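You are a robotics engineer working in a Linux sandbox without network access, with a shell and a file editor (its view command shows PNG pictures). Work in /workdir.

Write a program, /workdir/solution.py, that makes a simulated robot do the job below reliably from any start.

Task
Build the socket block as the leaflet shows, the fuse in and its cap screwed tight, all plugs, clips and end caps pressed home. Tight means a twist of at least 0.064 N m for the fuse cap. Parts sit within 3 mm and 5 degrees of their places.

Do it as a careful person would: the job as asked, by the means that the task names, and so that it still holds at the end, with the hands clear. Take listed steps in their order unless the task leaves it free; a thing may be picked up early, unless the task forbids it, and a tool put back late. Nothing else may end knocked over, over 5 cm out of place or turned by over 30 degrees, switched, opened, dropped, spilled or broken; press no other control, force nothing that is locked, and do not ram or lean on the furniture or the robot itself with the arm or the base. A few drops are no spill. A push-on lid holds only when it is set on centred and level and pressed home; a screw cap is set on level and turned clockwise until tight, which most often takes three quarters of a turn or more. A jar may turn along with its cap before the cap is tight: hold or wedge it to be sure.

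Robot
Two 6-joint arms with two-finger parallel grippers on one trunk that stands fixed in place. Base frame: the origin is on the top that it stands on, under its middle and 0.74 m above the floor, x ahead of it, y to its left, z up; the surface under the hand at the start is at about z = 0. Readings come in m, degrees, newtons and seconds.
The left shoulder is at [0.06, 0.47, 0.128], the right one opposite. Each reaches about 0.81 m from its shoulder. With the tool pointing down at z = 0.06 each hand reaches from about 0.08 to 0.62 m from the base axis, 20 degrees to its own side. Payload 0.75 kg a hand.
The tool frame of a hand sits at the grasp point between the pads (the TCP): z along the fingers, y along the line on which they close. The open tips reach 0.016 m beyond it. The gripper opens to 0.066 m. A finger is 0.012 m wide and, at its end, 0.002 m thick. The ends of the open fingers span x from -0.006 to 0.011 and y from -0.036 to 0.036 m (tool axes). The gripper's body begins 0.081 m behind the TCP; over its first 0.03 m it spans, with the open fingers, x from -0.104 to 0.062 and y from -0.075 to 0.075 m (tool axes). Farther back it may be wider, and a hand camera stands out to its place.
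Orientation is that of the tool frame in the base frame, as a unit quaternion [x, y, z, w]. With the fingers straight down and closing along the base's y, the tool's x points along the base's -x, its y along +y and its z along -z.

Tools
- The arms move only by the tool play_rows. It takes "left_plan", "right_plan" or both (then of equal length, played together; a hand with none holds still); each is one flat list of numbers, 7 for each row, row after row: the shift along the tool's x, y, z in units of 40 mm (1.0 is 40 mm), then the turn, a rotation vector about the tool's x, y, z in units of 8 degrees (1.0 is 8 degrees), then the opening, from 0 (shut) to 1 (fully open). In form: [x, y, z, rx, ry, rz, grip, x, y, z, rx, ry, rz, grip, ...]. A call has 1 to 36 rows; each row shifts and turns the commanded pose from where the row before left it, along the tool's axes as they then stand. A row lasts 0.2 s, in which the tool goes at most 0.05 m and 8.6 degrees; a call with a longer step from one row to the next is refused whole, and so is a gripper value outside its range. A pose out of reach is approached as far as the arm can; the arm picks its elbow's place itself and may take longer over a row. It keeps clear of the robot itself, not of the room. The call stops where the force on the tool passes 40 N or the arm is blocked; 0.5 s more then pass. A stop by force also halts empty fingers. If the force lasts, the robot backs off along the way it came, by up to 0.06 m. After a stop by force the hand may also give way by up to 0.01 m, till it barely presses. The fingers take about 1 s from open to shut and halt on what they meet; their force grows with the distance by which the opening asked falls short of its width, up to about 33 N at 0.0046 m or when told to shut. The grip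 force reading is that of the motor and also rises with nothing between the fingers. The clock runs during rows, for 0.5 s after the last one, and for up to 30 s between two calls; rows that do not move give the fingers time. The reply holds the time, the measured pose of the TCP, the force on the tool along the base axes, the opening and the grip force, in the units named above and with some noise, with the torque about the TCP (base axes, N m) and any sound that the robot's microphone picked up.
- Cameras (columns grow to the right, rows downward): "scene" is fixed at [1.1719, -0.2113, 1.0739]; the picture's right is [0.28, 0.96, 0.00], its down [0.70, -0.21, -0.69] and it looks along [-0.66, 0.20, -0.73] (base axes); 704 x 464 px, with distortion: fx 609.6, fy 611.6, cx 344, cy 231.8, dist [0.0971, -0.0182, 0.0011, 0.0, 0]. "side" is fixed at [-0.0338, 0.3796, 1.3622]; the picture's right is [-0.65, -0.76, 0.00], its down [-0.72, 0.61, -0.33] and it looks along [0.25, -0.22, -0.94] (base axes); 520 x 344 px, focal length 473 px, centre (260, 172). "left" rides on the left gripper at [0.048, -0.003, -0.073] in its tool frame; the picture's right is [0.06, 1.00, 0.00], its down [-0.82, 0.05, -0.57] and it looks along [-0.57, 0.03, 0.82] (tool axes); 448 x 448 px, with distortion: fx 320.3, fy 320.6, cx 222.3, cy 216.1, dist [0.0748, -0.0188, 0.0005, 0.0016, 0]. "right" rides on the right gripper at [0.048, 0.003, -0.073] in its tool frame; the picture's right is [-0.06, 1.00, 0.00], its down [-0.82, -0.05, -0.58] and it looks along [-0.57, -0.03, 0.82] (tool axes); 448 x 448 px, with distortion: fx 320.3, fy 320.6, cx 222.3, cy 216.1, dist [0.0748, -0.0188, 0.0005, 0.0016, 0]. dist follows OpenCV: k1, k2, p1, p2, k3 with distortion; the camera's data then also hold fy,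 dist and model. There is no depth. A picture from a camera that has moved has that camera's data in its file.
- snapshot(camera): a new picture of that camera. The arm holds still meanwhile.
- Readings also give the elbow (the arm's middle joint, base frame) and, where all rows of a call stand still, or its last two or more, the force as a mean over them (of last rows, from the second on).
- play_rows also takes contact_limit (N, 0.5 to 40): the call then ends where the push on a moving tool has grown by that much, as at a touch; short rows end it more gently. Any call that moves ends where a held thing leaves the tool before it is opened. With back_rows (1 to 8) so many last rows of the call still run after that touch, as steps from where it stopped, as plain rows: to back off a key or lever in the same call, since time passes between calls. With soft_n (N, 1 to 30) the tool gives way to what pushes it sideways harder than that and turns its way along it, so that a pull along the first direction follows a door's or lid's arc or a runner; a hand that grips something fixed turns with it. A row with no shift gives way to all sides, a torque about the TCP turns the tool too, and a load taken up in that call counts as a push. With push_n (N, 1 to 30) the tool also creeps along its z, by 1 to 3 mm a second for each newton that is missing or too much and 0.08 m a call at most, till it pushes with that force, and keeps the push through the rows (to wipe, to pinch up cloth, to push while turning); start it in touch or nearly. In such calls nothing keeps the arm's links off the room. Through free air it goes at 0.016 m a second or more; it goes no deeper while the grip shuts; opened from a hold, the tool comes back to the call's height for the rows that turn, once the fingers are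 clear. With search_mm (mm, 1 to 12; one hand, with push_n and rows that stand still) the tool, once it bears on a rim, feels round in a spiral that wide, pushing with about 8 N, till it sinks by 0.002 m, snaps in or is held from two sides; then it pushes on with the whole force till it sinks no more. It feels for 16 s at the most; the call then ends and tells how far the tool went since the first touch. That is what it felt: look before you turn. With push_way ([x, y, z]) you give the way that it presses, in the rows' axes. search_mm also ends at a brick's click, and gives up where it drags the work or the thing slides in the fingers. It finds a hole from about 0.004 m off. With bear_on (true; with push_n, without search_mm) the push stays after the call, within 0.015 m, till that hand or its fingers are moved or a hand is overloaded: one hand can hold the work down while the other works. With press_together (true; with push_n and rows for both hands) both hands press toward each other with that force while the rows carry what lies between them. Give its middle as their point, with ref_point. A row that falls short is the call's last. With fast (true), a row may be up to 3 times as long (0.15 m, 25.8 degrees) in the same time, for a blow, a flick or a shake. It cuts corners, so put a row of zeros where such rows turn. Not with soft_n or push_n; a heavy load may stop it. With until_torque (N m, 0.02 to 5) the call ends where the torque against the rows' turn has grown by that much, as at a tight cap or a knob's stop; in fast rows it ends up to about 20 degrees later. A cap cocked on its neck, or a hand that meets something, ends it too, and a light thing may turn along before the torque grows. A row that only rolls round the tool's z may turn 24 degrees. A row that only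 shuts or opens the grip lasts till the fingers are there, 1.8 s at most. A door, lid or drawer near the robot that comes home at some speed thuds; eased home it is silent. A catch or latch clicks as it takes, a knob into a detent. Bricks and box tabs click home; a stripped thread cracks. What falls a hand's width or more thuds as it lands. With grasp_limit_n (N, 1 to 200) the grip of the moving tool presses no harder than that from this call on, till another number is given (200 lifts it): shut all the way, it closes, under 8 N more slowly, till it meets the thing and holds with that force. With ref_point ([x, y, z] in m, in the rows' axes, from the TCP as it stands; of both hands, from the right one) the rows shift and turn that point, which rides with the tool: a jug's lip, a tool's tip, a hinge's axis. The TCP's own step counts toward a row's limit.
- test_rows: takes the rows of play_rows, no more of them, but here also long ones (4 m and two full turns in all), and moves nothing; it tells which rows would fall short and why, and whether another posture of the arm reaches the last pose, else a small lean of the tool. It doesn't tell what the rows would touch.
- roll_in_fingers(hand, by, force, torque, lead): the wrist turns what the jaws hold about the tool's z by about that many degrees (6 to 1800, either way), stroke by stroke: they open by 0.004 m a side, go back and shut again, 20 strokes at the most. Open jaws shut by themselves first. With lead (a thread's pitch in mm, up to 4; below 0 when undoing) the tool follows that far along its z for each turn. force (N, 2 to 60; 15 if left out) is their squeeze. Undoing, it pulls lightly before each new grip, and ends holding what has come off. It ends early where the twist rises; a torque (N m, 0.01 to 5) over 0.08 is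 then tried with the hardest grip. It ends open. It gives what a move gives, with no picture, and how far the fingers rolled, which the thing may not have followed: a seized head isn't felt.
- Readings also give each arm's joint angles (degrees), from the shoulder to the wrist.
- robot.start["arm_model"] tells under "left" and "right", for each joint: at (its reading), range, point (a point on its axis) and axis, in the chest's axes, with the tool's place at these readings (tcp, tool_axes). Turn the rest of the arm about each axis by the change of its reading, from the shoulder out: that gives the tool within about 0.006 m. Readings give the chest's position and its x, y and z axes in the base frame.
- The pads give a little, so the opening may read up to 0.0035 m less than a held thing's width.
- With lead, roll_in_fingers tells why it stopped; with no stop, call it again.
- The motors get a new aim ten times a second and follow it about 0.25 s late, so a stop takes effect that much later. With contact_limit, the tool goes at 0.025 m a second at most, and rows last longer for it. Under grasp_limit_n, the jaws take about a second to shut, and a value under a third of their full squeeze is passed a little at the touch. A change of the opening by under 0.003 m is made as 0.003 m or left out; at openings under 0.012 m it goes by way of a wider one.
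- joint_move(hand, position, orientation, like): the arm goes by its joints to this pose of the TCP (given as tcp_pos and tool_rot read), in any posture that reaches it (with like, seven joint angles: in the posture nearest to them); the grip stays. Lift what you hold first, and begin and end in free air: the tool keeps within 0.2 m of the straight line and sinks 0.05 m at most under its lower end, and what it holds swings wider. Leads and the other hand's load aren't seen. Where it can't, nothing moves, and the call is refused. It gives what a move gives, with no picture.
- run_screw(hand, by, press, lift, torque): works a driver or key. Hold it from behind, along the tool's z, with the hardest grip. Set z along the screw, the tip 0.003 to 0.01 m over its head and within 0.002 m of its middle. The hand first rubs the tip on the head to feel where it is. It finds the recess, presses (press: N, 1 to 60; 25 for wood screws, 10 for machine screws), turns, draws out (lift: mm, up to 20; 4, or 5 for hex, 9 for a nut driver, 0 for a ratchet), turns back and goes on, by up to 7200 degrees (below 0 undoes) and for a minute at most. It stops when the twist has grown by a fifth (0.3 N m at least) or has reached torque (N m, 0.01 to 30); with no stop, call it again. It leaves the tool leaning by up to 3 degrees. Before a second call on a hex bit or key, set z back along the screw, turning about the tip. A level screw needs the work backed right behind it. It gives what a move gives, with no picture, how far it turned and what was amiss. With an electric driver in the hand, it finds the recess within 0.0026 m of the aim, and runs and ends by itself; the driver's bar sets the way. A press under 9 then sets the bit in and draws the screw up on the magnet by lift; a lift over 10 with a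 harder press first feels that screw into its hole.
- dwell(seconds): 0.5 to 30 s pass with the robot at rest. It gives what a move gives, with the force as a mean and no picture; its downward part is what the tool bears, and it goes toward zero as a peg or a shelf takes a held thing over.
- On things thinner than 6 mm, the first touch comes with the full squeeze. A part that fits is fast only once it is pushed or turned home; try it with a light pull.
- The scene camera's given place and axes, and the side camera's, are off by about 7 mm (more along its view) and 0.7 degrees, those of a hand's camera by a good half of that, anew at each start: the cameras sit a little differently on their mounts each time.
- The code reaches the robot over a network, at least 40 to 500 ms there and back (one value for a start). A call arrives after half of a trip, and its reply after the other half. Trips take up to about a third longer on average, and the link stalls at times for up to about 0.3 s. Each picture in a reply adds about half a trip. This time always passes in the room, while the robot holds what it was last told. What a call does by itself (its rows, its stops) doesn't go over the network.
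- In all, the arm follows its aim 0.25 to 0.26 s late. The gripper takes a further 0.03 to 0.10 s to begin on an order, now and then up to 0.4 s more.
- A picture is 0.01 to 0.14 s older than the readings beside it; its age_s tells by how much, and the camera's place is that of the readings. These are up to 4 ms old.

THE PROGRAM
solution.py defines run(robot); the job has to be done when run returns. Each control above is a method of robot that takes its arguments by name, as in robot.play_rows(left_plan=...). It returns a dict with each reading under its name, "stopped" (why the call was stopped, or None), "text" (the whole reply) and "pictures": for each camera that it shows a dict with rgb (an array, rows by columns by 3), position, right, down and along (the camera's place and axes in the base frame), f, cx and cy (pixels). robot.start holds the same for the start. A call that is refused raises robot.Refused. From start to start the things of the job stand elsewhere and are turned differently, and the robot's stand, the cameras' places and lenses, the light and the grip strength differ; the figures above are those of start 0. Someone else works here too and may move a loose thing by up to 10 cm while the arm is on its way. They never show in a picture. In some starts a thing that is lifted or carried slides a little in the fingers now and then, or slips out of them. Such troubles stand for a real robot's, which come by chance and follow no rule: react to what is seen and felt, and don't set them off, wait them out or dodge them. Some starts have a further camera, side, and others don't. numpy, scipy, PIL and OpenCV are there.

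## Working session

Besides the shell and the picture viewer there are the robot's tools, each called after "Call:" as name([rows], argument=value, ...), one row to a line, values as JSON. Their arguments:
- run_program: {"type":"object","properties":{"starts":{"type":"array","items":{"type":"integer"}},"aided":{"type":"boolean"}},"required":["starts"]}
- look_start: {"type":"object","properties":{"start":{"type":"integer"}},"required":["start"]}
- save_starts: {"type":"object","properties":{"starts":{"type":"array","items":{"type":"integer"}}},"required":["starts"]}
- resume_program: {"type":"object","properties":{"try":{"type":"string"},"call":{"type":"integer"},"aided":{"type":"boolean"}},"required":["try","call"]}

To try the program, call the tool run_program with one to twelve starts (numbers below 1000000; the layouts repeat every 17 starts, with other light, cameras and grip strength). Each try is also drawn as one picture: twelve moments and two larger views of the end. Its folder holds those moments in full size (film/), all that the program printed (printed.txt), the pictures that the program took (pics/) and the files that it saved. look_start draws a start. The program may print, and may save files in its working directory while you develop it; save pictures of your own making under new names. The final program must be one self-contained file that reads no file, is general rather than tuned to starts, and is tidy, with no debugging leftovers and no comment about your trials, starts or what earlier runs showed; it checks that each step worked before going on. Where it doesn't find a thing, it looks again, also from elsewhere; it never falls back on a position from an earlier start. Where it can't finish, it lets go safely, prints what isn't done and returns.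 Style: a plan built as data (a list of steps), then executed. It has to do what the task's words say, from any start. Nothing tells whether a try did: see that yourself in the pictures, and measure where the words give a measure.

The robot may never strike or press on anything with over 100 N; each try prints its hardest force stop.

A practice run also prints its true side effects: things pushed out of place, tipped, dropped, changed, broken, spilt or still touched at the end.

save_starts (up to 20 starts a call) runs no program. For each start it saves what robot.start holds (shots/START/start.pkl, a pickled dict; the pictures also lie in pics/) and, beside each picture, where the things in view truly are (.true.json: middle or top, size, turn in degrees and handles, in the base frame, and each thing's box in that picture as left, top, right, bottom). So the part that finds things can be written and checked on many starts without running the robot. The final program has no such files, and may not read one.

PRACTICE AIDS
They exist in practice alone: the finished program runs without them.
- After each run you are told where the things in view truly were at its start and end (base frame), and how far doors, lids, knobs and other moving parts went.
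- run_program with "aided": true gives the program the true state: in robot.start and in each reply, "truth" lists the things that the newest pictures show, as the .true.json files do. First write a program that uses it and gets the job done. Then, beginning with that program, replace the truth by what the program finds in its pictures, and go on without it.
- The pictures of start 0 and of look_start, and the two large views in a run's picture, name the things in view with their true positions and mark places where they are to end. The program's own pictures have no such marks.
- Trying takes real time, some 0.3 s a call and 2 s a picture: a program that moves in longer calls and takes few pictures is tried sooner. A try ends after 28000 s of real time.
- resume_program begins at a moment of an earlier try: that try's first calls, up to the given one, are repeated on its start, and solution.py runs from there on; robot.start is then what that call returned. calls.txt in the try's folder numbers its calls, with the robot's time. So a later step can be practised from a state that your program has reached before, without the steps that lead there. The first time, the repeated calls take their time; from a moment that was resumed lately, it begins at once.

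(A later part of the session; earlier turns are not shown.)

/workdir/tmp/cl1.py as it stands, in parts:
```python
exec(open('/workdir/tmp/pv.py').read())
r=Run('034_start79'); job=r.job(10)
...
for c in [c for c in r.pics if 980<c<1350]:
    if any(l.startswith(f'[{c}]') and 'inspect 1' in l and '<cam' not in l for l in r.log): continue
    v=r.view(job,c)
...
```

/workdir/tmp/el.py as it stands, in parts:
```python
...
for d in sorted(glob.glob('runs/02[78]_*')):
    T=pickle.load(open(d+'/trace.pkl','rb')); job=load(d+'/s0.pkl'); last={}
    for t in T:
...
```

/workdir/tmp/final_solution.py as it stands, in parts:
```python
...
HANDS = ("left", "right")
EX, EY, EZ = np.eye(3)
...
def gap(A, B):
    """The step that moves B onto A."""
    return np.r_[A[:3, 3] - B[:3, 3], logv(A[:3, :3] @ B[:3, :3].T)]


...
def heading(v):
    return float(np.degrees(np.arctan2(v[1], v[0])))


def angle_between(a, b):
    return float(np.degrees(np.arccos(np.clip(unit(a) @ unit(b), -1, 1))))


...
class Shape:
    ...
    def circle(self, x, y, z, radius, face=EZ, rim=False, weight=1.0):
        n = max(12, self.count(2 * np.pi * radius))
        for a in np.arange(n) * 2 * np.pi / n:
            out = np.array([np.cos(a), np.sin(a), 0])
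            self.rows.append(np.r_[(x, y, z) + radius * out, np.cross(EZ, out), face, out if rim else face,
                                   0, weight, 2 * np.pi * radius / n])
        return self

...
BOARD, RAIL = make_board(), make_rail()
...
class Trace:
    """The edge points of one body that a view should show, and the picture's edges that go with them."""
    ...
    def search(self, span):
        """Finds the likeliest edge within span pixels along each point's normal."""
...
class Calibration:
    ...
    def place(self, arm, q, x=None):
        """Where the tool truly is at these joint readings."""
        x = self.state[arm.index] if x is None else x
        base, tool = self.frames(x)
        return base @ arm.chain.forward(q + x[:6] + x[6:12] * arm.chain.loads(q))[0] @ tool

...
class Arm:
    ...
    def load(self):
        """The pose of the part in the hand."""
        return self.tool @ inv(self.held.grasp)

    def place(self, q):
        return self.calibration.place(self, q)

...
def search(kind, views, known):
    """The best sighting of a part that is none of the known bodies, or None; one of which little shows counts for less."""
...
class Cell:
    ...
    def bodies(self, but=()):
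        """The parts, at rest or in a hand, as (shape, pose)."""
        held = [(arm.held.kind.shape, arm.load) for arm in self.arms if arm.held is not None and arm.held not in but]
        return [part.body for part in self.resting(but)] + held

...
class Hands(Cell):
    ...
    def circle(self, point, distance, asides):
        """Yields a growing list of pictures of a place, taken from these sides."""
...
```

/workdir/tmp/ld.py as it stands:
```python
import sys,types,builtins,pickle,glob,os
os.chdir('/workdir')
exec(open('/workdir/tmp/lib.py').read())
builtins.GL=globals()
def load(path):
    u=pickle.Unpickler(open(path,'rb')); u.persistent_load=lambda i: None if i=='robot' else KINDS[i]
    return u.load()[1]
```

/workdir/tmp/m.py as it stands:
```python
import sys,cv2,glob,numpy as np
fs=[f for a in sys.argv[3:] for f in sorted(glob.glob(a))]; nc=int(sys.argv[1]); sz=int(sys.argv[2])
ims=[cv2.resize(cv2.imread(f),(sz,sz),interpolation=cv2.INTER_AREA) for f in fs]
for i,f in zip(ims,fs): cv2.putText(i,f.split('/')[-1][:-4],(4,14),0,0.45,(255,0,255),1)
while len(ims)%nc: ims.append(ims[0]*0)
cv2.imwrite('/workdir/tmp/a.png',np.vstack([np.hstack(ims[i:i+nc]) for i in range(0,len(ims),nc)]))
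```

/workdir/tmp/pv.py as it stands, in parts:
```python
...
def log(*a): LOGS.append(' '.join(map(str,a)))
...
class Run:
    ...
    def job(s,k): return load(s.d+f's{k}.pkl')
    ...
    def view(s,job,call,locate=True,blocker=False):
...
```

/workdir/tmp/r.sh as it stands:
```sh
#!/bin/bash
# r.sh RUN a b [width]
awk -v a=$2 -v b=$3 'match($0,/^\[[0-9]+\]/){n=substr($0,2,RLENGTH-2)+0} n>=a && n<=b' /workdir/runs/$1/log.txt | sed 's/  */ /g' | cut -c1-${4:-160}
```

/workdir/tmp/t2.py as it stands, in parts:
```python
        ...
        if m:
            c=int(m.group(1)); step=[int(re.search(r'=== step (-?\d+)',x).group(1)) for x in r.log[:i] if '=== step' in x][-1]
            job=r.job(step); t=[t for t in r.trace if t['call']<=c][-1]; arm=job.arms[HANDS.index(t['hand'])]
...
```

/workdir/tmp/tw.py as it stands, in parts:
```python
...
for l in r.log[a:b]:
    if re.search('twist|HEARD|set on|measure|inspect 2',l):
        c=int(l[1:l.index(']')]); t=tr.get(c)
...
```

View /workdir/tmp/a.png

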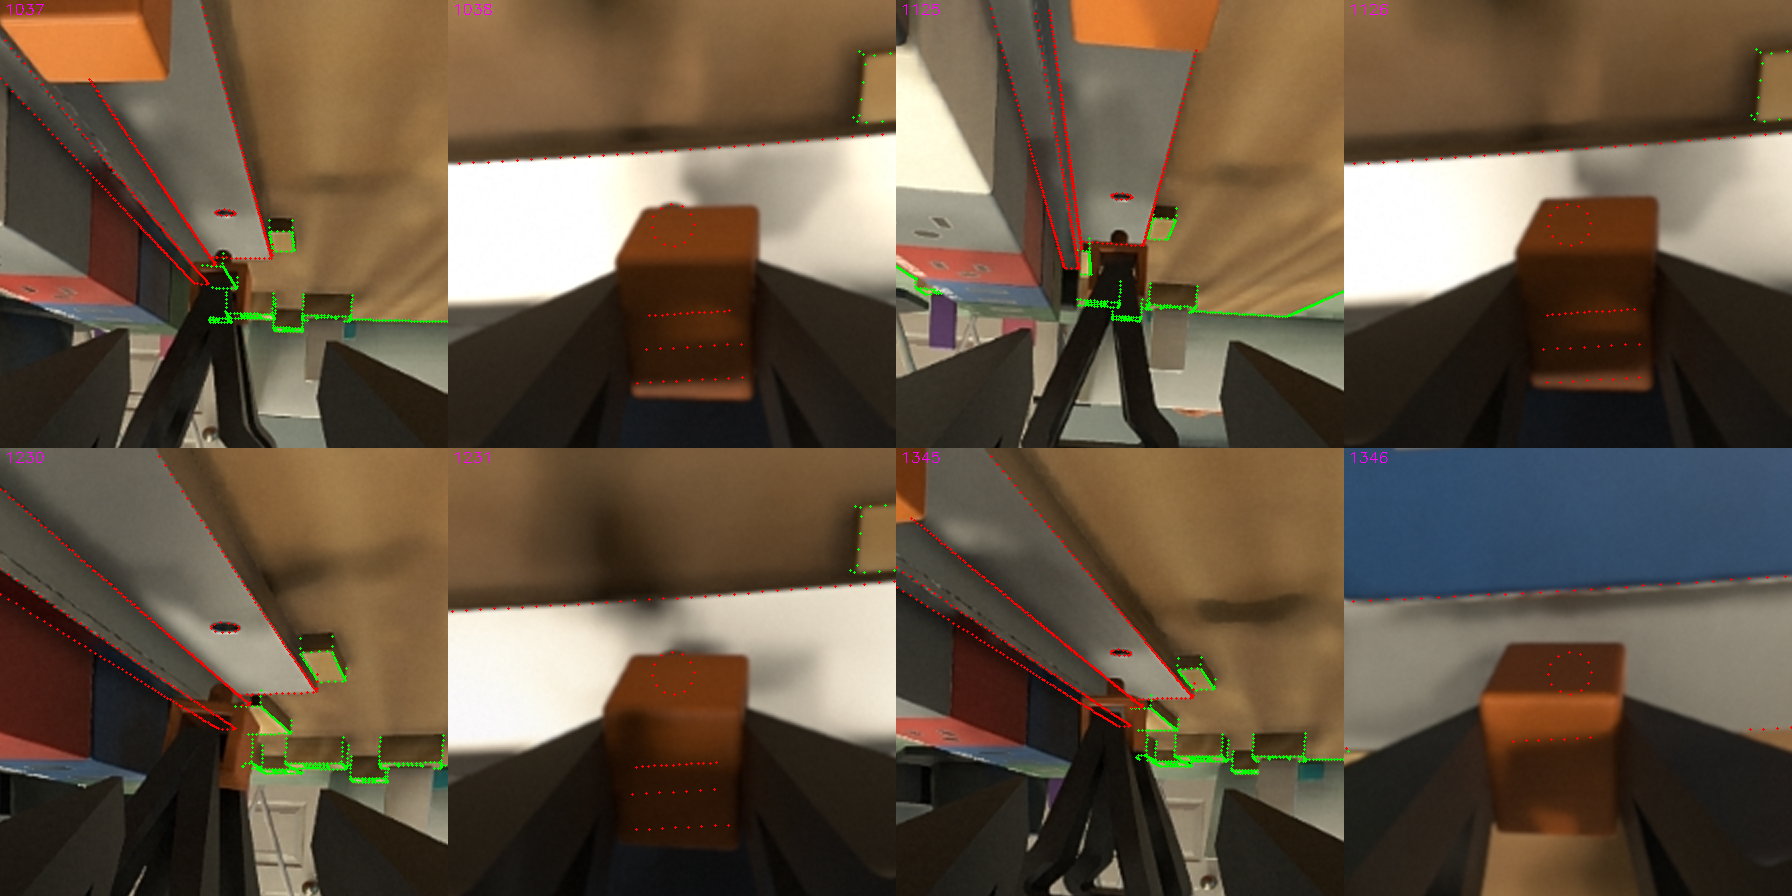

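```bash
cd /workdir; export OMP_NUM_THREADS=1; cat > tmp/cl2.py <<'EOF'
exec(open('/workdir/tmp/pv.py').read())
for d in sorted(glob.glob('/workdir/runs/03[1-4]_start*')):
    name=os.path.basename(d)
    try: L=open(d+'/log.txt',errors='ignore').read().split('\n'); tr=pickle.load(open(d+'/trace.pkl','rb')); job=load(d+'/s9.pkl')
    except Exception as e: print(name,repr(e)[:50]); continue
    step=None; out=[]; cur=None
    for l in L:
        m=re.search(r'=== step (-?\d+)',l)
        if m: step=int(m.group(1))
        if step in (10,11):
            if 'inspect 2' in l or ('inspect 1' in l and cur is None and 0): 
                cur=dict(step=step,n=0,w=re.search(r'width ([\d.]+)',l).group(1),feel=[]); out.append(cur)
            if 'hover' in l and cur:
                c=int(l[1:l.index(']')]); t=[t for t in tr if t['call']<=c][-1]
                arm=job.arms[HANDS.index(t['hand'])]; T=arm.place(t['q'])
                cur['n']+=1; cur['yaw']=round(heading(T[:3,0])); cur['hand']=t['hand'][0]; cur['lean']=round(angle_between(T[:3,2],-EZ))
            if 'feel' in l and cur: cur['last']=l.split('feel')[1].split(']')[0].split()
    print(name[:3],name[9:],' | '.join(f"{c['step']} {c.get('hand')} y{c.get('yaw')} l{c.get('lean')} w{c['w']} n{c['n']} f{c.get('last',['?'])[0]}" for c in out))
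EOF
python3 tmp/cl2.py; tmp/r.sh 034_start79 1351 1356
```

```text
031 53 10 l y180 l0 w16.9 n1 f2 | 11 r y0 l0 w16.9 n1 f4
031 54 10 l y-180 l0 w17.0 n1 f2 | 11 r y0 l0 w16.7 n2 f4
031 55 10 l y-180 l0 w16.9 n5 f4 | 11 r y-180 l1 w16.8 n1 f2
031 56 10 l y-180 l1 w16.8 n1 f2 | 11 r y-180 l0 w16.8 n1 f0
031 57 
031 58 10 l y-180 l0 w17.2 n1 f2 | 11 r y-180 l0 w16.8 n1 f2
031 59 10 l y-180 l0 w16.8 n1 f2 | 11 r y180 l1 w16.8 n1 f2
031 60 10 l y-180 l3 w17.0 n1 f4 | 11 r y-180 l0 w16.8 n1 f2
032 61 10 l y180 l0 w16.8 n1 f2 | 11 r y0 l1 w16.8 n1 f4
032 62 10 l y180 l0 w16.8 n1 f2 | 11 r y0 l3 w16.8 n1 f7
032 63 10 l y-180 l0 w17.2 n1 f2 | 11 r y0 l0 w16.8 n1 f4
032 64 10 l y180 l0 w16.8 n1 f4 | 11 l y0 l0 w16.8 n1 f7
032 65 10 l y-180 l1 w16.9 n1 f2 | 11 r y0 l0 w16.9 n1 f4
032 66 10 l y-180 l1 w17.2 n1 f4 | 11 r y180 l1 w16.8 n1 f2
032 67 10 l y180 l0 w16.8 n1 f4 | 11 r y0 l0 w16.8 n1 f7
032 68 10 l y180 l0 w16.9 n1 f4 | 11 r y180 l1 w16.9 n1 f2
033 69 10 l y-180 l1 w16.8 n1 f2 | 11 r y0 l1 w16.8 n4 f2
033 70 10 l y180 l1 w17.2 n1 f2 | 11 r y180 l0 w16.8 n1 f4
033 71 10 l y-180 l0 w17.2 n1 f4 | 11 r y0 l0 w16.9 n1 f7
033 72 10 l y-179 l0 w16.7 n1 f2 | 11 r y180 l0 w16.7 n1 f2
033 73 10 l y180 l0 w16.8 n1 f2 | 11 r y180 l1 w16.8 n1 f0
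033 74 10 l y-180 l1 w16.6 n1 f2 | 11 l y180 l1 w17.3 n1 f2
033 75 10 l y180 l1 w17.0 n1 f2 | 11 r y180 l1 w17.0 n1 f4
033 76 10 l y180 l0 w17.2 n1 f4 | 11 r y180 l0 w16.8 n1 f7
034 77 10 l y180 l0 w17.0 n1 f2 | 11 r y0 l0 w17.1 n2 f4
034 78 10 l y180 l1 w17.3 n1 f2 | 11 r y180 l0 w16.8 n1 f4
034 79 10 l y-180 l0 w17.0 n1 f2 | 11 r y0 l0 w17.0 n7 f7 | 11 r y0 l0 w16.8 n10 f7 | 11 r y0 l2 w16.5 n10 f7 | 11 r y-180 l2 w16.3 n1 f4
034 80 10 l y180 l0 w16.9 n1 f7 | 11 r y0 l0 w16.9 n1 f4
034 81 10 l y180 l0 w17.0 n1 f2 | 11 l y0 l0 w17.0 n5 f7 | 11 l y0 l1 w17.0 n1 f7
034 82 10 l y180 l0 w16.8 n1 f4 | 11 r y0 l1 w16.8 n1 f4
034 83 10 l y180 l0 w16.7 n1 f4 | 11 r y0 l1 w16.7 n2 f7
034 84 10 l y-180 l1 w17.0 n1 f2 | 11 r y0 l1 w16.8 n4 f2
[1351] hover [0. 0.] [ 0.28 0.19 2.24 0.07 -0.06 -0.19]
[1352] feel 0 [-0.02 0.3 0.54 0.06 -0.06 0.03] [1.2, 2.0, 3.4]
[1353] feel 2 [-0.01 -0.69 -2.07 0.06 0.05 0.02] [3.9, 4.2, 3.0]
[1354] feel 4 [-0.01 -0.78 -3.97 0.06 0.05 0.01] [-2.9, -5.8, 2.3]
[1355] push 10 [-0.1 -0.09 2.33 0.06 0.05 0.01] [5.35 5.15 5.6 ] [0. 0.] bend 54
[1356] push 13 [ 0.03 -0.18 1.56 0.3 0.38 -0.22] [5.06 4.55 8.6 ] [0. 0.] bend 54
```

```bash
cd /workdir; for r in 032_start61 032_start62 032_start63 032_start64 032_start67 033_start69 033_start71 034_start77 034_start81 034_start83 034_start84; do echo == $r; awk '/=== step 11/{p=1} /=== step 12/{p=0} p' runs/$r/log.txt | grep -a "hover\|feel\|inspect 2\|pressed\|RESULT" | sed 's/  */ /g' | awk '/hover/{printf "\n hover %s %s %s %s:", $3,$4,$5,$6; next} /feel/{s=$0; sub(/.*feel /,"",s); gsub(/\[/,"",s); split(s,a," "); printf " f%s(%s %s %s)", a[1],a[2],a[3],a[4]; next} {printf "\n%s", substr($0,1,90)}'; echo; done
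```

```text
== 032_start61

[905] inspect 2 clip [-0.13 0.01 -0.34 -0.04 0.4 -0.01] share 0.92 of 59 lead 20 width 16.
 hover [0. 0.] [-0.14 -0.09: f0(1.03 0.35 -0.39) f2(0.72 0.42 -2.12) f4(0.72 0.23 -3.59)
[916] pressed clip {'snap': 1} [ 1.3 0.03 1.03 -0.17 -0.67 0.22]
[924] RESULT clip True [-0.39 -0.28 0.52 0.98 -0.67 0.31]
== 032_start62

[899] inspect 2 clip [ 0.64 0.03 5.54 -0.03 2.93 0.02] share 0.89 of 68 lead 20 width 16.8
 hover [0. 0.] [-0.06 -0.08: f0(0.85 0.92 2.13) f2(0.03 0.04 -1.03) f4(-0.57 0.05 -2.32) f7(-0.37 0.37 -5.63)
[910] pressed clip {'snap': 1} [-0.84 0.8 0.79 0.05 -0.1 0.13]
[918] RESULT clip True [-0.39 -0.24 0.2 1.24 -0.6 0.09]
== 032_start63

[1017] inspect 2 clip [ 0.06 -0.08 -0.52 -0.04 0.5 -0.02] share 0.90 of 72 lead 20 width 1
 hover [0. 0.] [-0.29 -0.12: f0(0.5 0.18 0.58) f2(0.41 -0.22 -0.12) f4(-0.79 -0.91 -5.14)
[1030] pressed clip {'snap': 1} [-0.66 -1.02 0.76 -0.01 -0.13 -0.3 ]
[1038] RESULT clip True [-0.51 -0.37 -0.16 1.08 -0.35 -0.14]
== 032_start64

[1071] inspect 2 clip [ 0.43 -0.01 -0.55 0.03 0.6 -0.01] share 0.88 of 63 lead 20 width 16
 hover [0. 0.] [-0.06 0.21: f0(-0.66 0.83 -0.71) f2(-0.57 0.93 -0.92) f4(0.06 0.52 -0.98) f7(-0.15 1.03 -5.7)
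[1085] pressed clip {'snap': 1} [-0.14 1.51 0.49 -0.52 0.2 0.48]
[1093] RESULT clip True [ 0.06 -0.03 0.37 -1.33 -0.07 0.53]
== 032_start67

[909] inspect 2 clip [ 0.96 -0.14 1.64 0.07 0.16 -0.07] share 0.90 of 67 lead 20 width 16.
 hover [0. 0.] [ 0.02: f0(0.74 0.89 0.34) f2(0.15 0.51 -0.44) f4(0.85 -0.31 -1.66) f7(0.87 -0.42 -3.96)
[925] pressed clip {'snap': 1} [ 1.3 0.58 0.83 0.71 0.15 -0.04]
[933] RESULT clip True [ 0.13 0.13 1.22 0.36 -0.62 -0.08]
== 033_start69

[1004] inspect 2 clip [-0.12 -0.01 2.86 -0.04 1.26 0.02] share 0.89 of 64 lead 20 width 16
 hover [0. 0.] [ 0.12: f0(0.05 -0.04 0.06) f2(-0.08 -0.04 0.03) f4(0.04 0.06 0.06) f7(-0.45 1.06 -1.34)
 hover [ 0. -0.2] [: f0(-0.49 -0.23 -0.01) f2(-0.59 -0.23 -0.21) f4(-0.68 -0.43 -0.07) f7(-0.68 -0.33 0.03)
 hover [0.4 0. ] [: f0(1.15 -0.55 -0.06) f2(1.15 -0.55 0.04) f4(1.15 -0.55 -0.06) f7(1.04 -0.55 -0.07)
 hover [0.2 0.2] [ 0.14: f0(0.57 0.65 -0.7) f2(-0.05 1.05 -4.19)
[1044] pressed clip {'snap': 1} [ 0.08 1.56 0.45 0.08 -0.03 -0.08]
[1052] RESULT clip True [-0.45 -0.17 -0.05 1.22 -0.4 -0.14]
== 033_start71

[1110] inspect 2 clip [-0.64 0.06 1.76 -0.01 0.11 -0.08] share 0.90 of 74 lead 20 width 16
 hover [0. 0.] [ 0.08: f0(-0.62 -0.43 0.12) f2(-0.62 -0.43 0.12) f4(0.5 0.06 -1.23) f7(0.81 0.23 -5.73)
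[1126] pressed clip {'snap': 1} [0.9 0.49 0.11 0.58 0.14 0.04]
[1134] RESULT clip True [ 0.22 -0.06 1.15 0.02 0. 0.09]
== 034_start77

[984] inspect 2 clip [-0.26 0.12 0.08 -0.05 0.01 0.11] share 0.88 of 64 lead 13 width 17.1
 hover [0. 0.] [-0.11 0.08: f0(-0.3 0.26 0.34) f2(-0.3 0.26 0.34) f4(-0.2 0.26 0.34) f7(-0.2 0.36 0.24)
 hover [ 0.2 -0.4] [: f0(-0.51 -0.34 0.14) f2(0.3 0.56 0.44) f4(1.19 -0.57 -4.86)
[1007] pressed clip {'snap': 1} [ 1.6 -0.3 0.86 -0.04 -0.01 -0.44]
[1015] RESULT clip True [ 0.29 0.04 1.23 0.21 -0.29 -0.86]
== 034_start81

[1046] inspect 2 clip [ 1.66 -0.05 0.15 -0.03 0.37 0.09] share 0.90 of 76 lead 20 width 17
 hover [0. 0.] [-0.12 0.3: f0(0.12 -0.09 0.4) f2(0.21 -0.08 0.38) f4(0.22 -0.1 0.43) f7(0.32 -0.1 0.41)
 hover [-0.4 0.2] [-0.62 0.21: f0(1.34 -1.27 0.38) f2(1.24 -0.86 0.08) f4(-0.37 -0.22 0.25) f7(-0.38 -0.2 0.33)
 hover [0. 0.6] [-0.01 0.6: f0(0.22 -0.09 0.41) f2(0.22 -0.09 0.31) f4(0.22 -0.09 0.41) f7(0.22 -0.09 0.41)
 hover [-0.2 0.8] [-0.34 1.3: f0(-0.08 0.11 0.51) f2(-0.18 0.11 0.21) f4(-0.18 0.1 0.31) f7(-0.18 0.11 0.31)
 hover [0. 1.] [-0.41 1.01: f0(0.23 -0.09 0.62) f2(-0.3 0.7 0.11) f4(-0.4 0.7 0.11) f7(-0.3 0.8 0.11)
[1115] inspect 2 clip [-0.32 -0.02 0.04 0.04 0.34 0.01] share 0.90 of 75 lead 11 width 17.
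 hover [0. 0.] [-0.24 -0.02: f0(1.99 -0.84 1.26) f2(1.99 -0.04 -0.84) f4(2.3 -0.04 -1.93) f7(2.43 0.15 -2.97)
[1130] pressed clip {'snap': 1} [ 2.27 -0.31 0.33 -0.69 0.81 0.34]
[1138] RESULT clip True [ 0.16 -0.05 0.5 -1.13 -0.13 0.46]
== 034_start83

[948] inspect 2 clip [ 0.57 -0.11 -1.32 0.02 0.77 -0.04] share 0.90 of 64 lead 20 width 16
 hover [0. 0.] [-0.07 -0.12: f0(-0.77 0.38 0.42) f2(-0.77 0.38 0.32) f4(-0.77 0.38 0.32) f7(-0.67 0.38 0.32)
 hover [ 0.2 -0.2] [-0.07: f0(1.02 -1.02 -0.69) f2(0.43 -1.12 -1.59) f4(-0.07 -1.31 -2.7) f7(-0.17 -1.89 -5.31)
[972] pressed clip {'snap': 1} [ 0.12 -2. 0.98 -0.08 0.04 -0.02]
[980] RESULT clip True [ 0.13 -0.23 0.76 0.19 -0.64 0.3 ]
== 034_start84

[927] inspect 2 clip [-0.03 -0.04 0.06 0.01 0.48 -0.04] share 0.87 of 64 lead 20 width 16.
 hover [0. 0.] [-0.18 0.34: f0(-0.17 0.03 0.26) f2(-0.17 0.03 0.26) f4(-0.17 0.03 0.26) f7(-0.07 0.13 0.26)
 hover [ 0.2 -0.2] [-0.19: f0(0.24 0.22 0.27) f2(0.24 0.22 0.27) f4(0.25 0.13 0.29) f7(0.36 0.14 0.31)
 hover [-0.4 -0.6] [-0.39 -0.26: f0(0.64 0.93 0.68) f2(0.46 0.82 0.29) f4(0.25 0.72 0.19) f7(0.25 0.72 0.29)
 hover [-0.4 -0.6] [-0.08 0.35: f0(-0.37 -0.99 -1.75) f2(-0.36 -1.39 -4.56)
[965] pressed clip {'snap': 1} [ 0.05 -1.61 0.9 0.41 -0.2 -0.09]
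[973] RESULT clip True [-0.07 0.01 0.56 0.81 -0.45 0.01]
```

```bash
cd /workdir; export OMP_NUM_THREADS=1; cat > tmp/cl1.py <<'EOF'
exec(open('/workdir/tmp/pv.py').read())
r=Run('034_start79'); job=r.job(10)
ims=[]
for c in [c for c in r.pics if 980<c<1400]:
    v=r.view(job,c)
    if c>1036: print(c,v.arm.hand,v.node,'rail',round(v.node.rail.share,2),gap(job.rail,np.eye(4))[[0,1,5]].round(2), gap(v.node.T,v.node.prior).round(2), 'sd',np.sqrt(np.diag(v.node.cov)).round(2),'q',v.q.round(0))
    if c in (1038,1049,1177,1346):
        im=cv2.imread(r.pics[c]); S=2
        im=cv2.resize(im,None,fx=S,fy=S,interpolation=cv2.INTER_CUBIC)
        for sh,T in ((BOARD,np.eye(4)),(RAIL,job.rail),*[p.body for p in job.parts if p.placed]):
            t=Trace(v,v.pose,sh,T,[b for b in job.bodies() if b[0] is not sh])
            for p in t.pixels: cv2.circle(im,tuple(int(round(x)) for x in (p+0.5)*S-0.5),1,(0,255,0) if sh is BOARD else (0,0,255) if sh is RAIL else (0,255,255),-1)
        ims.append(im[:760].copy()); cv2.putText(ims[-1],str(c),(4,14),0,0.5,(255,0,255),1)
cv2.imwrite('/workdir/tmp/a.png',np.vstack([np.hstack(ims[i:i+2]) for i in range(0,len(ims),2)]))
EOF
python3 tmp/cl1.py | sed 's/  */ /g' | awk 'NR<8 || NR>28'
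```

```text
1037 left <cam 0.76/255 ok> rail 0.8 [-0.62 0.81 0.08] [-0.09 0.02 0.1 0.09 0.06 -0. ] sd [0.24 0.35 0.23 0.04 0.07 0.05] q [-26. -58. 95. -71. 60. 115.]
1038 right <cam 0.80/233 ok> rail 0.74 [-0.77 0.77 0.02] [ 0.18 -0.15 0.24 -0.03 0.02 0.03] sd [0.12 0.17 0.2 0.06 0.05 0.06] q [ 55. -41. 53. -2. 79. -124.]
1049 right <cam 0.76/213 ok> rail 0.67 [-0.81 0.85 0.01] [ 0.38 -0.15 0.24 -0.02 -0. 0.03] sd [0.12 0.17 0.2 0.06 0.05 0.06] q [ 56. -41. 55. -2. 76. -124.]
1061 right <cam 0.73/204 ok> rail 0.63 [-0.83 0.91 0.01] [ 0.23 -0.03 0.22 -0. 0.02 0.02] sd [0.11 0.16 0.21 0.06 0.06 0.06] q [ 56. -40. 55. -2. 77. -124.]
1073 right <cam 0.78/208 ok> rail 0.7 [-0.84 0.89 0.01] [ 0.32 -0.09 0.22 -0.01 0.01 0.03] sd [0.11 0.16 0.2 0.06 0.05 0.06] q [ 55. -40. 55. -2. 77. -124.]
1083 right <cam 0.75/201 ok> rail 0.67 [-0.82 0.92 0.01] [ 0.25 -0.08 0.25 -0.01 0.02 0.03] sd [0.12 0.17 0.2 0.06 0.06 0.06] q [ 56. -40. 55. -2. 77. -124.]
1093 right <cam 0.77/215 ok> rail 0.69 [-0.83 0.87 0.01] [ 0.27 -0.17 0.29 -0.03 0.02 0.02] sd [0.11 0.16 0.19 0.06 0.05 0.06] q [ 56. -40. 55. -2. 77. -124.]
1296 right <cam 0.77/216 ok> rail 0.68 [-0.77 0.86 0.01] [ 0.03 -0.19 0.13 -0.04 -0. 0.01] sd [0.11 0.16 0.19 0.06 0.05 0.06] q [ 55. -39. 53. -0. 79. -126.]
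1306 right <cam 0.75/191 ok> rail 0.66 [-0.77 0.85 0.01] [ 0.04 -0.17 0.12 -0.02 0.01 0.01] sd [0.11 0.17 0.2 0.06 0.05 0.06] q [ 55. -39. 53. -0. 78. -125.]
1316 right <cam 0.75/202 ok> rail 0.66 [-0.79 0.93 0.03] [ 0.19 -0.14 0.16 -0.03 0.01 0.01] sd [0.11 0.17 0.2 0.06 0.05 0.06] q [ 55. -39. 52. -0. 79. -125.]
1328 right <cam 0.73/198 ok> rail 0.64 [-0.76 0.96 0.02] [-0.12 -0.16 0.14 -0.03 0.03 0.01] sd [0.11 0.17 0.21 0.06 0.05 0.06] q [ 55. -39. 52. -0. 79. -125.]
1338 right <cam 0.74/202 ok> rail 0.65 [-0.74 0.98 0.01] [ 0.11 -0.23 0.15 -0.04 0. 0.02] sd [0.11 0.17 0.21 0.06 0.05 0.06] q [ 55. -39. 53. 0. 79. -125.]
1345 left <cam 0.79/304 ok> rail 0.76 [-0.74 0.97 -0.04] [-0.08 -0.03 0.05 0.07 0.03 -0.01] sd [0.24 0.31 0.22 0.04 0.07 0.04] q [-24. -49. 79. -63. 72. 112.]
1346 right <cam 0.77/178 ok> rail 0.77 [-0.89 1.16 -0.05] [ 0.19 -0.12 -0.13 -0.03 0.05 0.01] sd [0.2 0.23 0.21 0.07 0.06 0.06] q [ 56. -40. 53. -3. 78. 56.]
1367 right <cam 0.84/414 ok> rail 0.82 [-0.33 0.96 0.09] [-0.11 -0.03 -0.1 -0.02 0.02 -0.02] sd [0.18 0.21 0.22 0.05 0.05 0.06] q [ 54. -39. 36. -2. 94. -136.]
1369 right <cam 0.85/484 ok> rail 0.8 [0.4 0.86 0.07] [-0.12 -0.07 -0.01 0.03 0.05 0.03] sd [0.2 0.2 0.22 0.04 0.05 0.04] q [ 57. -37. 34. -2. 95. 127.]
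1372 left <cam 0.91/488 ok> rail 0.85 [-0.54 0.76 0.2 ] [ 0.03 -0.06 -0.07 -0.01 0. 0.01] sd [0.19 0.19 0.17 0.03 0.04 0.03] q [ -56. -60. 69. -0. 82. -138.]
1374 left <cam 0.79/376 ok> rail 0.77 [-0.05 0.68 0.32] [ 0.01 0.04 0.03 -0. -0.02 -0.07] sd [0.22 0.22 0.22 0.05 0.05 0.06] q [-52. -60. 69. 0. 83. 125.]
1376 left <cam 0.94/231 ok> rail 0.0 [-0.05 0.68 0.32] [ 0.14 -0.1 -0.06 -0.06 -0.02 -0.01] sd [0.19 0.19 0.19 0.05 0.06 0.05] q [ -48. -111. 128. -1. 74. -111.]
1378 left <cam 0.95/138 ok> rail 0.0 [-0.05 0.68 0.32] [-0.04 -0.02 -0.04 0.01 0.01 0.03] sd [0.19 0.2 0.23 0.06 0.06 0.06] q [ -40. -111. 129. 0. 73. 107.]
1380 left <cam 0.91/182 ok> rail 0.83 [-0.11 0.6 0.34] [ 0.17 -0.31 -0. -0.03 -0.03 -0.02] sd [0.16 0.17 0.18 0.05 0.06 0.04] q [-54. -94. 125. 7. 73. 19.]
1387 left <cam 0.82/210 ok> rail 0.73 [-0.11 0.56 0.35] [ 0.03 -0.08 0.03 0.01 -0.01 -0.01] sd [0.18 0.18 0.18 0.05 0.06 0.04] q [-53. -99. 125. 7. 78. 22.]
1390 left <cam 0.72/112 ok> rail 0.53 [0.44 0.56 0.36] [ 0.1 0. -0.18 -0. -0.01 0. ] sd [0.16 0.27 0.24 0.07 0.06 0.04] q [-63. -38. 49. -14. 87. -64.]
1399 left <cam 0.75/505 ok> rail 0.53 [-0.34 0.56 0.3 ] [ 0.22 -0.01 -0.01 -0.01 -0.04 0.05] sd [0.17 0.23 0.22 0.03 0.04 0.03] q [ -70. -45. 46. -0. 89. -133.]
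```

View /workdir/tmp/a.png

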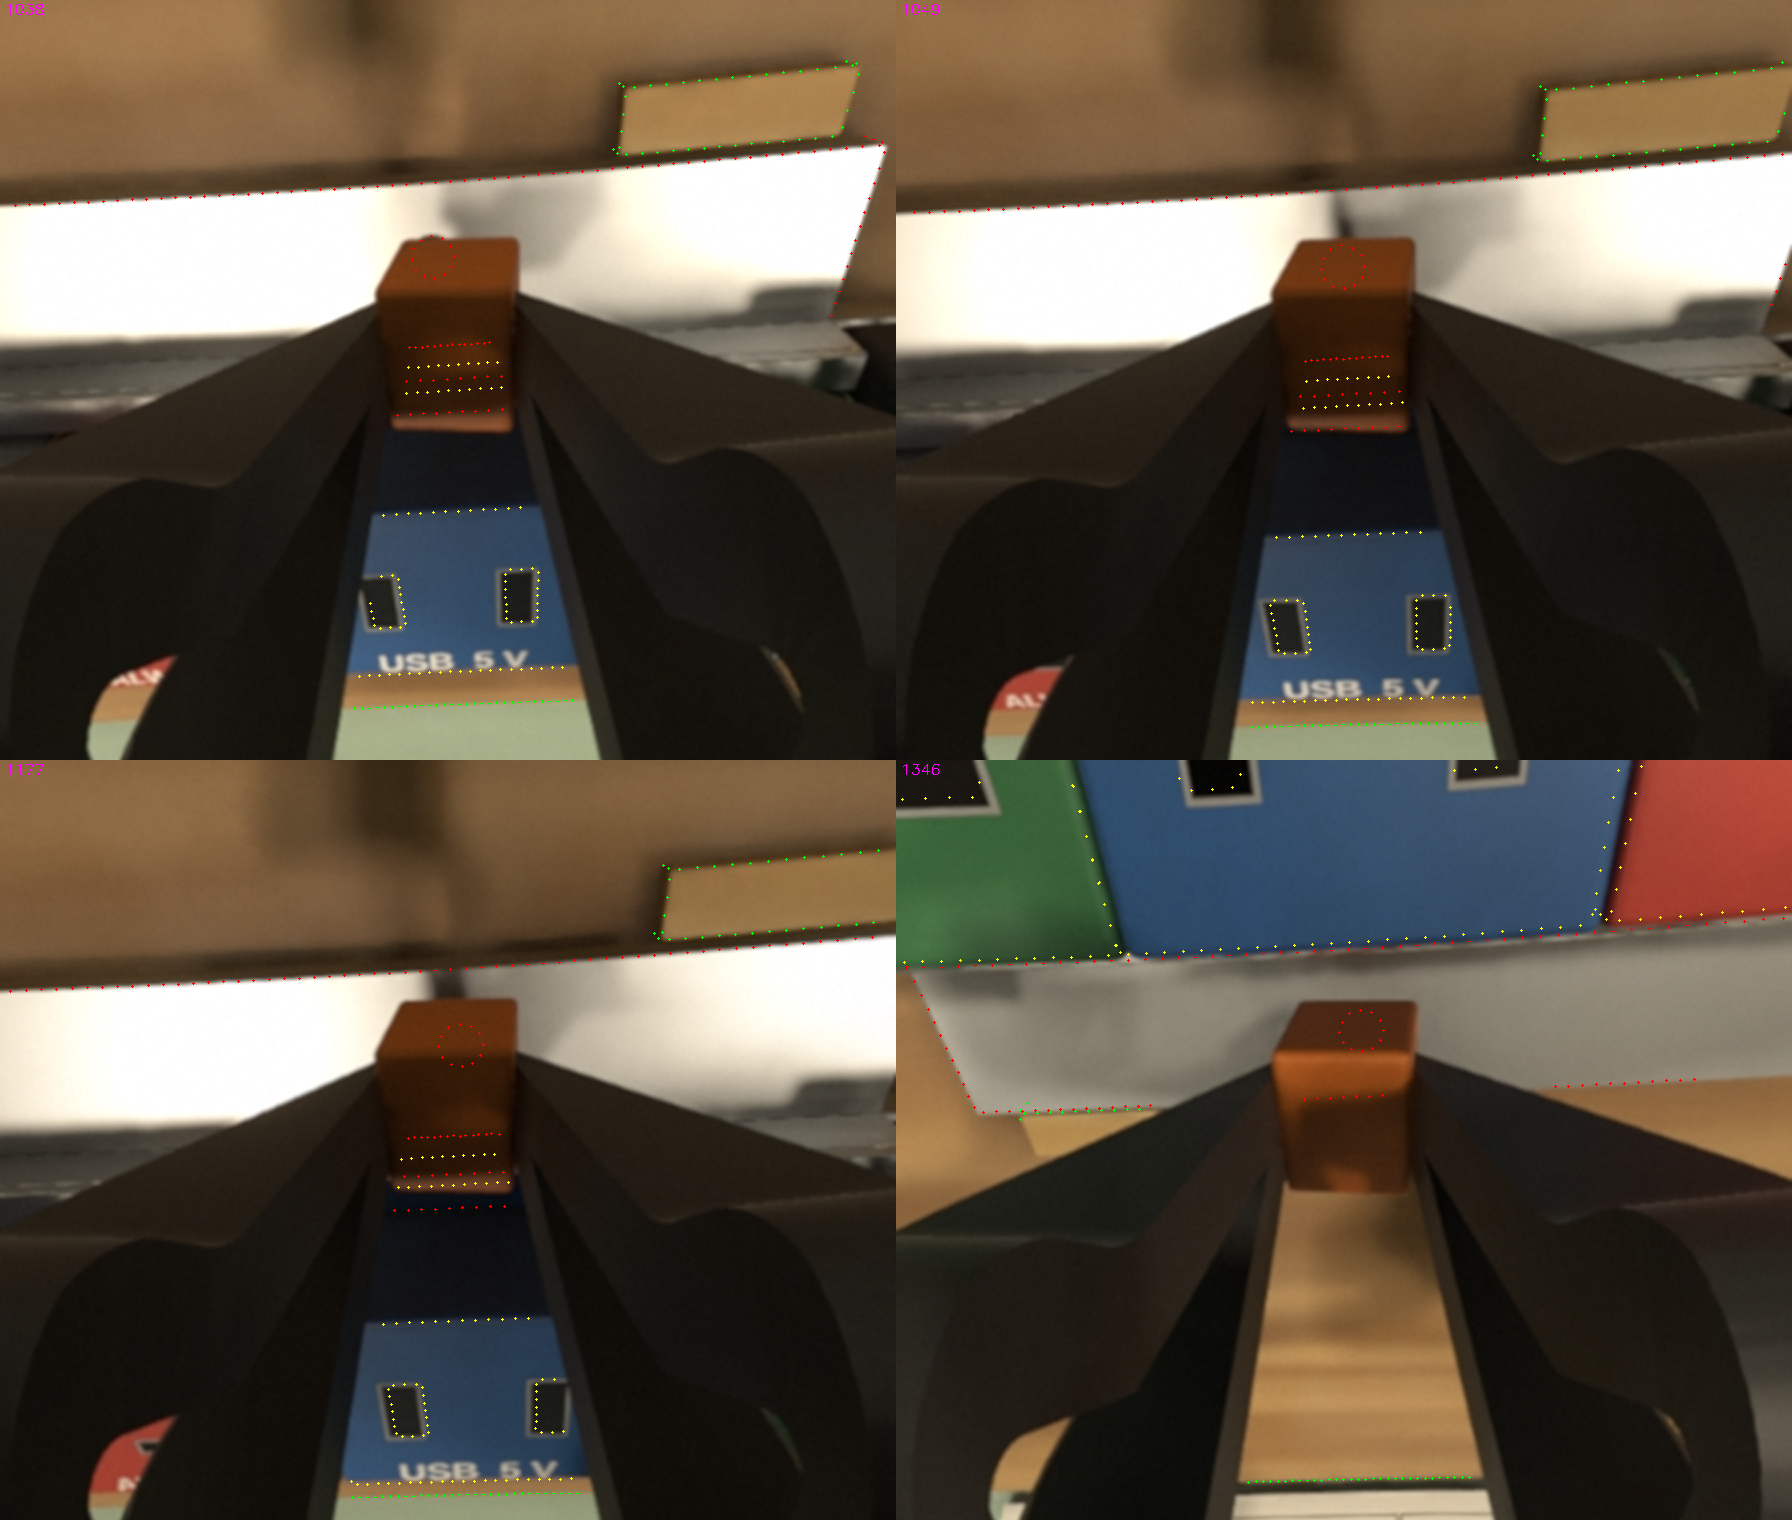

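```bash
cd /workdir; cat tmp/fz5.py; grep -a "inspect 2" runs/03[2-4]_*/log.txt | sed 's/  */ /g' | awk '{for(i=1;i<=NF;i++) if($i=="share"){ if ($(i+1)<0.72) print substr($0,6,130)}}'
```

```text
exec(open('/workdir/tmp/pv.py').read())
out={}
for d in sorted(glob.glob('runs/03[0-2]_*')):
    name=d.split('/')[-1]
    r=Run(name); cs=r.calls('inspect 2 fuse ')
    if not cs: continue
    job=r.job(7); fuse=job.named('fuse'); fuse.T=None
    c=cs[0]; side=max(k for k in r.pics if k<c)
    s=r.view(job,side); v=r.view(job,c); arm=v.arm; tool=v.pose@inv(arm.mount)
    for w in (s,v): w.arm=None; w.node=None
    out[name]=dict(views=[v,s],tool=tool,bodies=job.bodies([fuse]),hov=len(r.calls('hover')))
    res=[]
    for label,cov in (('held',HELD),('loose',spread(2,0.8,2,2.5,4,0.5))):
        best=None
        for x,z in itertools.product((0,2,4,6),(22,25,28)):
            P=tool@shift(x,0,z)
            pad, into_world = (tool @ PAD)[:3, 3], np.kron(np.eye(2), tool[:3, :3])
            node=Node(P,carried(into_world@cov@into_world.T,pad,P[:3,3]),P)
            fit([(w,Node(w.pose),fuse.kind.shape,node) for w in (v,s)],(6,4,3,2),job.bodies([fuse]))
            m=node.support-0.4*node.expected
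            if best is None or m>best[0]: best=m,node
        n=best[1]; L=inv(tool)@n.T
        res.append(f'{label} tip {apply(L,np.array([0,0,16.]))} ax {np.degrees(L[:2,2])} {n.share:.2f}/{n.expected:.0f}')
    print(name,*res,flush=True)
pickle.dump(out,open('tmp/fz5.pkl','wb'))
034_start79/log.txt:[1038] inspect 2 clip [ 0.29 0.2 0.21 -0.05 0.03 0.09] share 0.63 of 63 lead 20 width 17.0 <cam 0.96/183 ok 1.
034_start79/log.txt:[1231] inspect 2 clip [-0.4 0.43 -1.1 -0.1 7.83 0.03] share 0.68 of 76 lead 12 width 16.5 <cam 0.97/180 ok 2.0
034_start79/log.txt:[1346] inspect 2 clip [ 0.02 -0.21 -1.06 -0.04 0.16 0.07] share 0.66 of 67 lead 13 width 16.3 <cam 0.80/154 ok
034_start79/log.txt:[1828] inspect 2 white stick [-0.31 -0.14 0.24 0.04 -0.04 0.04] share 0.71 of 71 lead 16 width 24.8 <cam 0.86/
034_start81/log.txt:[1446] inspect 2 purple stick [-1.15 0.13 0.68 -0.04 -0.09 0.06] share 0.56 of 48 lead 12 width 17.0 <cam 0.82
```

```bash
cd /workdir; export OMP_NUM_THREADS=1; d=runs/034_start81; python3 tmp/m.py 2 672 $d/v1446_*; tmp/r.sh 034_start81 1405 1475 170
```

```text
[1407] measure charger module [ 0.02 -2.02 -0.27 -0.06 -0.13 -0.22] edges 0.83/212 at [ -0.07 -76.08 37.94] -89.9 rail [-0.88 0.92 0.05]
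[1412] confirm purple stick [-0.11 -0.08 -0.57 0.13 0.08 -1.64] <fill 0.74 edges 0.97/38 q 2.69 lead 12>
[1412] plan purple stick [('pick', 'right', 15), ('fit', 'right', 15)]
[1414] before grasp purple stick [ 0.09 0.59 0.04 0.08 -0.04 0.28] <fill 0.69 edges 0.99/39 q 2.66 lead 0> <cam 0.82/393 ok 2.7>
[1421] at grasp purple stick [-0.49 1.25 0.45 0.05 -0.09 0.31] sweep 7.0 width 32.0
[1422] closed 17.0 of 17.9 [-0.47 0.26 -0.33 -0.11 -0.25 0.3 ]
[1424] inspect 1 purple stick [-1.1 0.64 -0.79 -0.2 -0.48 0.09] share 0.86 of 42 lead 12 width 17.0 <cam 0.84/340 ok 2.2>
[1424] plan purple stick [('fit', 'right', 15)]
[1429] inspect 2 purple stick [-0.87 0.36 -1.43 -0.16 -0.33 0.07] share 0.82 of 75 lead 12 width 17.0 <cam 0.82/192 ok 1.4> <cam 0.88/309 ok 1.0>
[1429] measure charger module [ 0.02 0.39 0.06 0.1 0.19 -0.42] edges 0.85/154 at [ 0.39 -75.74 38. ] -90.3 rail [-1.18 0.96 -0.05]
[1432] hover [0. 0.] [ 0.17 0.09 2.87 0.02 -0.03 -0.06]
[1433] feel 0 [ 0.33 0.52 -0.33 0.18 -0.2 0.11] [0.5, 0.7, 6.4]
[1434] feel 2 [ 0.23 0.6 -1.24 0.02 -0.05 0.13] [-3.7, -3.4, 4.3]
[1435] feel 4 [ 0.14 0.5 -1.73 -0.06 -0.15 0.28] [5.0, 10.5, 3.4]
[1436] feel 7 [-0.45 0.23 -2.38 -0.15 -0.58 0.48] [6.6, 13.1, 8.4]
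[1437] feel 10 [-0.63 0.13 -2.67 -0.21 -0.64 0.23] [2.3, 9.6, 14.1]
[1438] feel 13 [-0.6 -0.59 -4.14 -0.72 -0.69 0.54] [-5.1, -1.0, 12.6]
[1439] push 10 [-0. -0.4 4.96 -0.71 -0.69 0.62] [ 0.63 6.3 12.9 ] [0. 0.] bend 58
[1440] push 13 [-0.17 -0.39 4.8 -0.93 -0.91 0.26] [-3.6 0.62 11.2 ] [0. 0.] bend 58
[1441] push 17 [-0.27 -0.39 4.7 -0.95 -0.95 0.66] [ 5.27 15.28 19.2 ] [0. 0.] bend 58
[1442] push 20 [-0.63 -0.67 4.37 -1.27 -1.48 0.84] [ 1.76 13.79 20.5 ] [0. 0.] bend 58
[1443] push 23 [-1.04 -4.06 0.48 -2.32 -2.14 1.49] [-2.75 11.01 21.1 ] [0. 0.] bend 58
[1444] pressed purple stick {} [-1.32 -5.4 0.52 -2.4 -2.05 1.34]
[1446] inspect 2 purple stick [-1.15 0.13 0.68 -0.04 -0.09 0.06] share 0.56 of 48 lead 12 width 17.0 <cam 0.82/143 ok 1.4> <cam 0.88/307 ok 0.5>
[1446] seen [-0.09 -4.47 -0.27 -2.25 -1.94 1.32]
[1446] TROUBLE Trouble('the purple stick does not go in') 
[1447] plan purple stick [('fit', 'right', 15)]
[1453] inspect 2 purple stick [ 0.25 0.31 -2.41 -0.17 -4.64 -0.03] share 0.73 of 68 lead 12 width 16.7 <cam 0.73/195 ok 1.8> <cam 0.67/321 ok 0.5>
[1453] measure charger module [ 1.94 -0.17 0.13 0.02 -0.04 0.11] edges 0.54/145 at [ 0.53 -75.84 38.13] -90.2 rail [0.38 0.88 0.12]
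[1457] BLOCKED right [ 0.08 -1.19 -3.47 -0.53 0.1 -0.06] [9.6, 17.5, 3.7]
[1458] TROUBLE Trouble('the purple stick finds no way into its place') 
[1459] plan purple stick [('fit', 'right', 10)]
[1464] inspect 2 purple stick [ 0.4 -0.32 0.37 0.09 0.1 -0.05] share 0.78 of 58 lead 8 width 16.7 <cam 0.73/203 ok 0.8> <cam 0.78/230 ok 0.7>
[1464] measure charger module [ 1.39 0.27 0.08 0.1 -0.02 0.66] edges 0.55/136 at [ 0.4 -75.38 38.08] -89.7 rail [-0.04 0.87 0.12]
[1468] BLOCKED right [ 0.22 -0.63 -3.09 -0.3 0.19 0.15] [1.7, 2.3, 10.2]
[1469] TROUBLE Trouble('the purple stick finds no way into its place') 
[1474] inspect 1 purple stick [-1.01 -0.13 0.3 0.02 -2.06 0.01] share 0.96 of 35 lead 9 width 16.7 <cam 0.64/235 ok 0.9>
```

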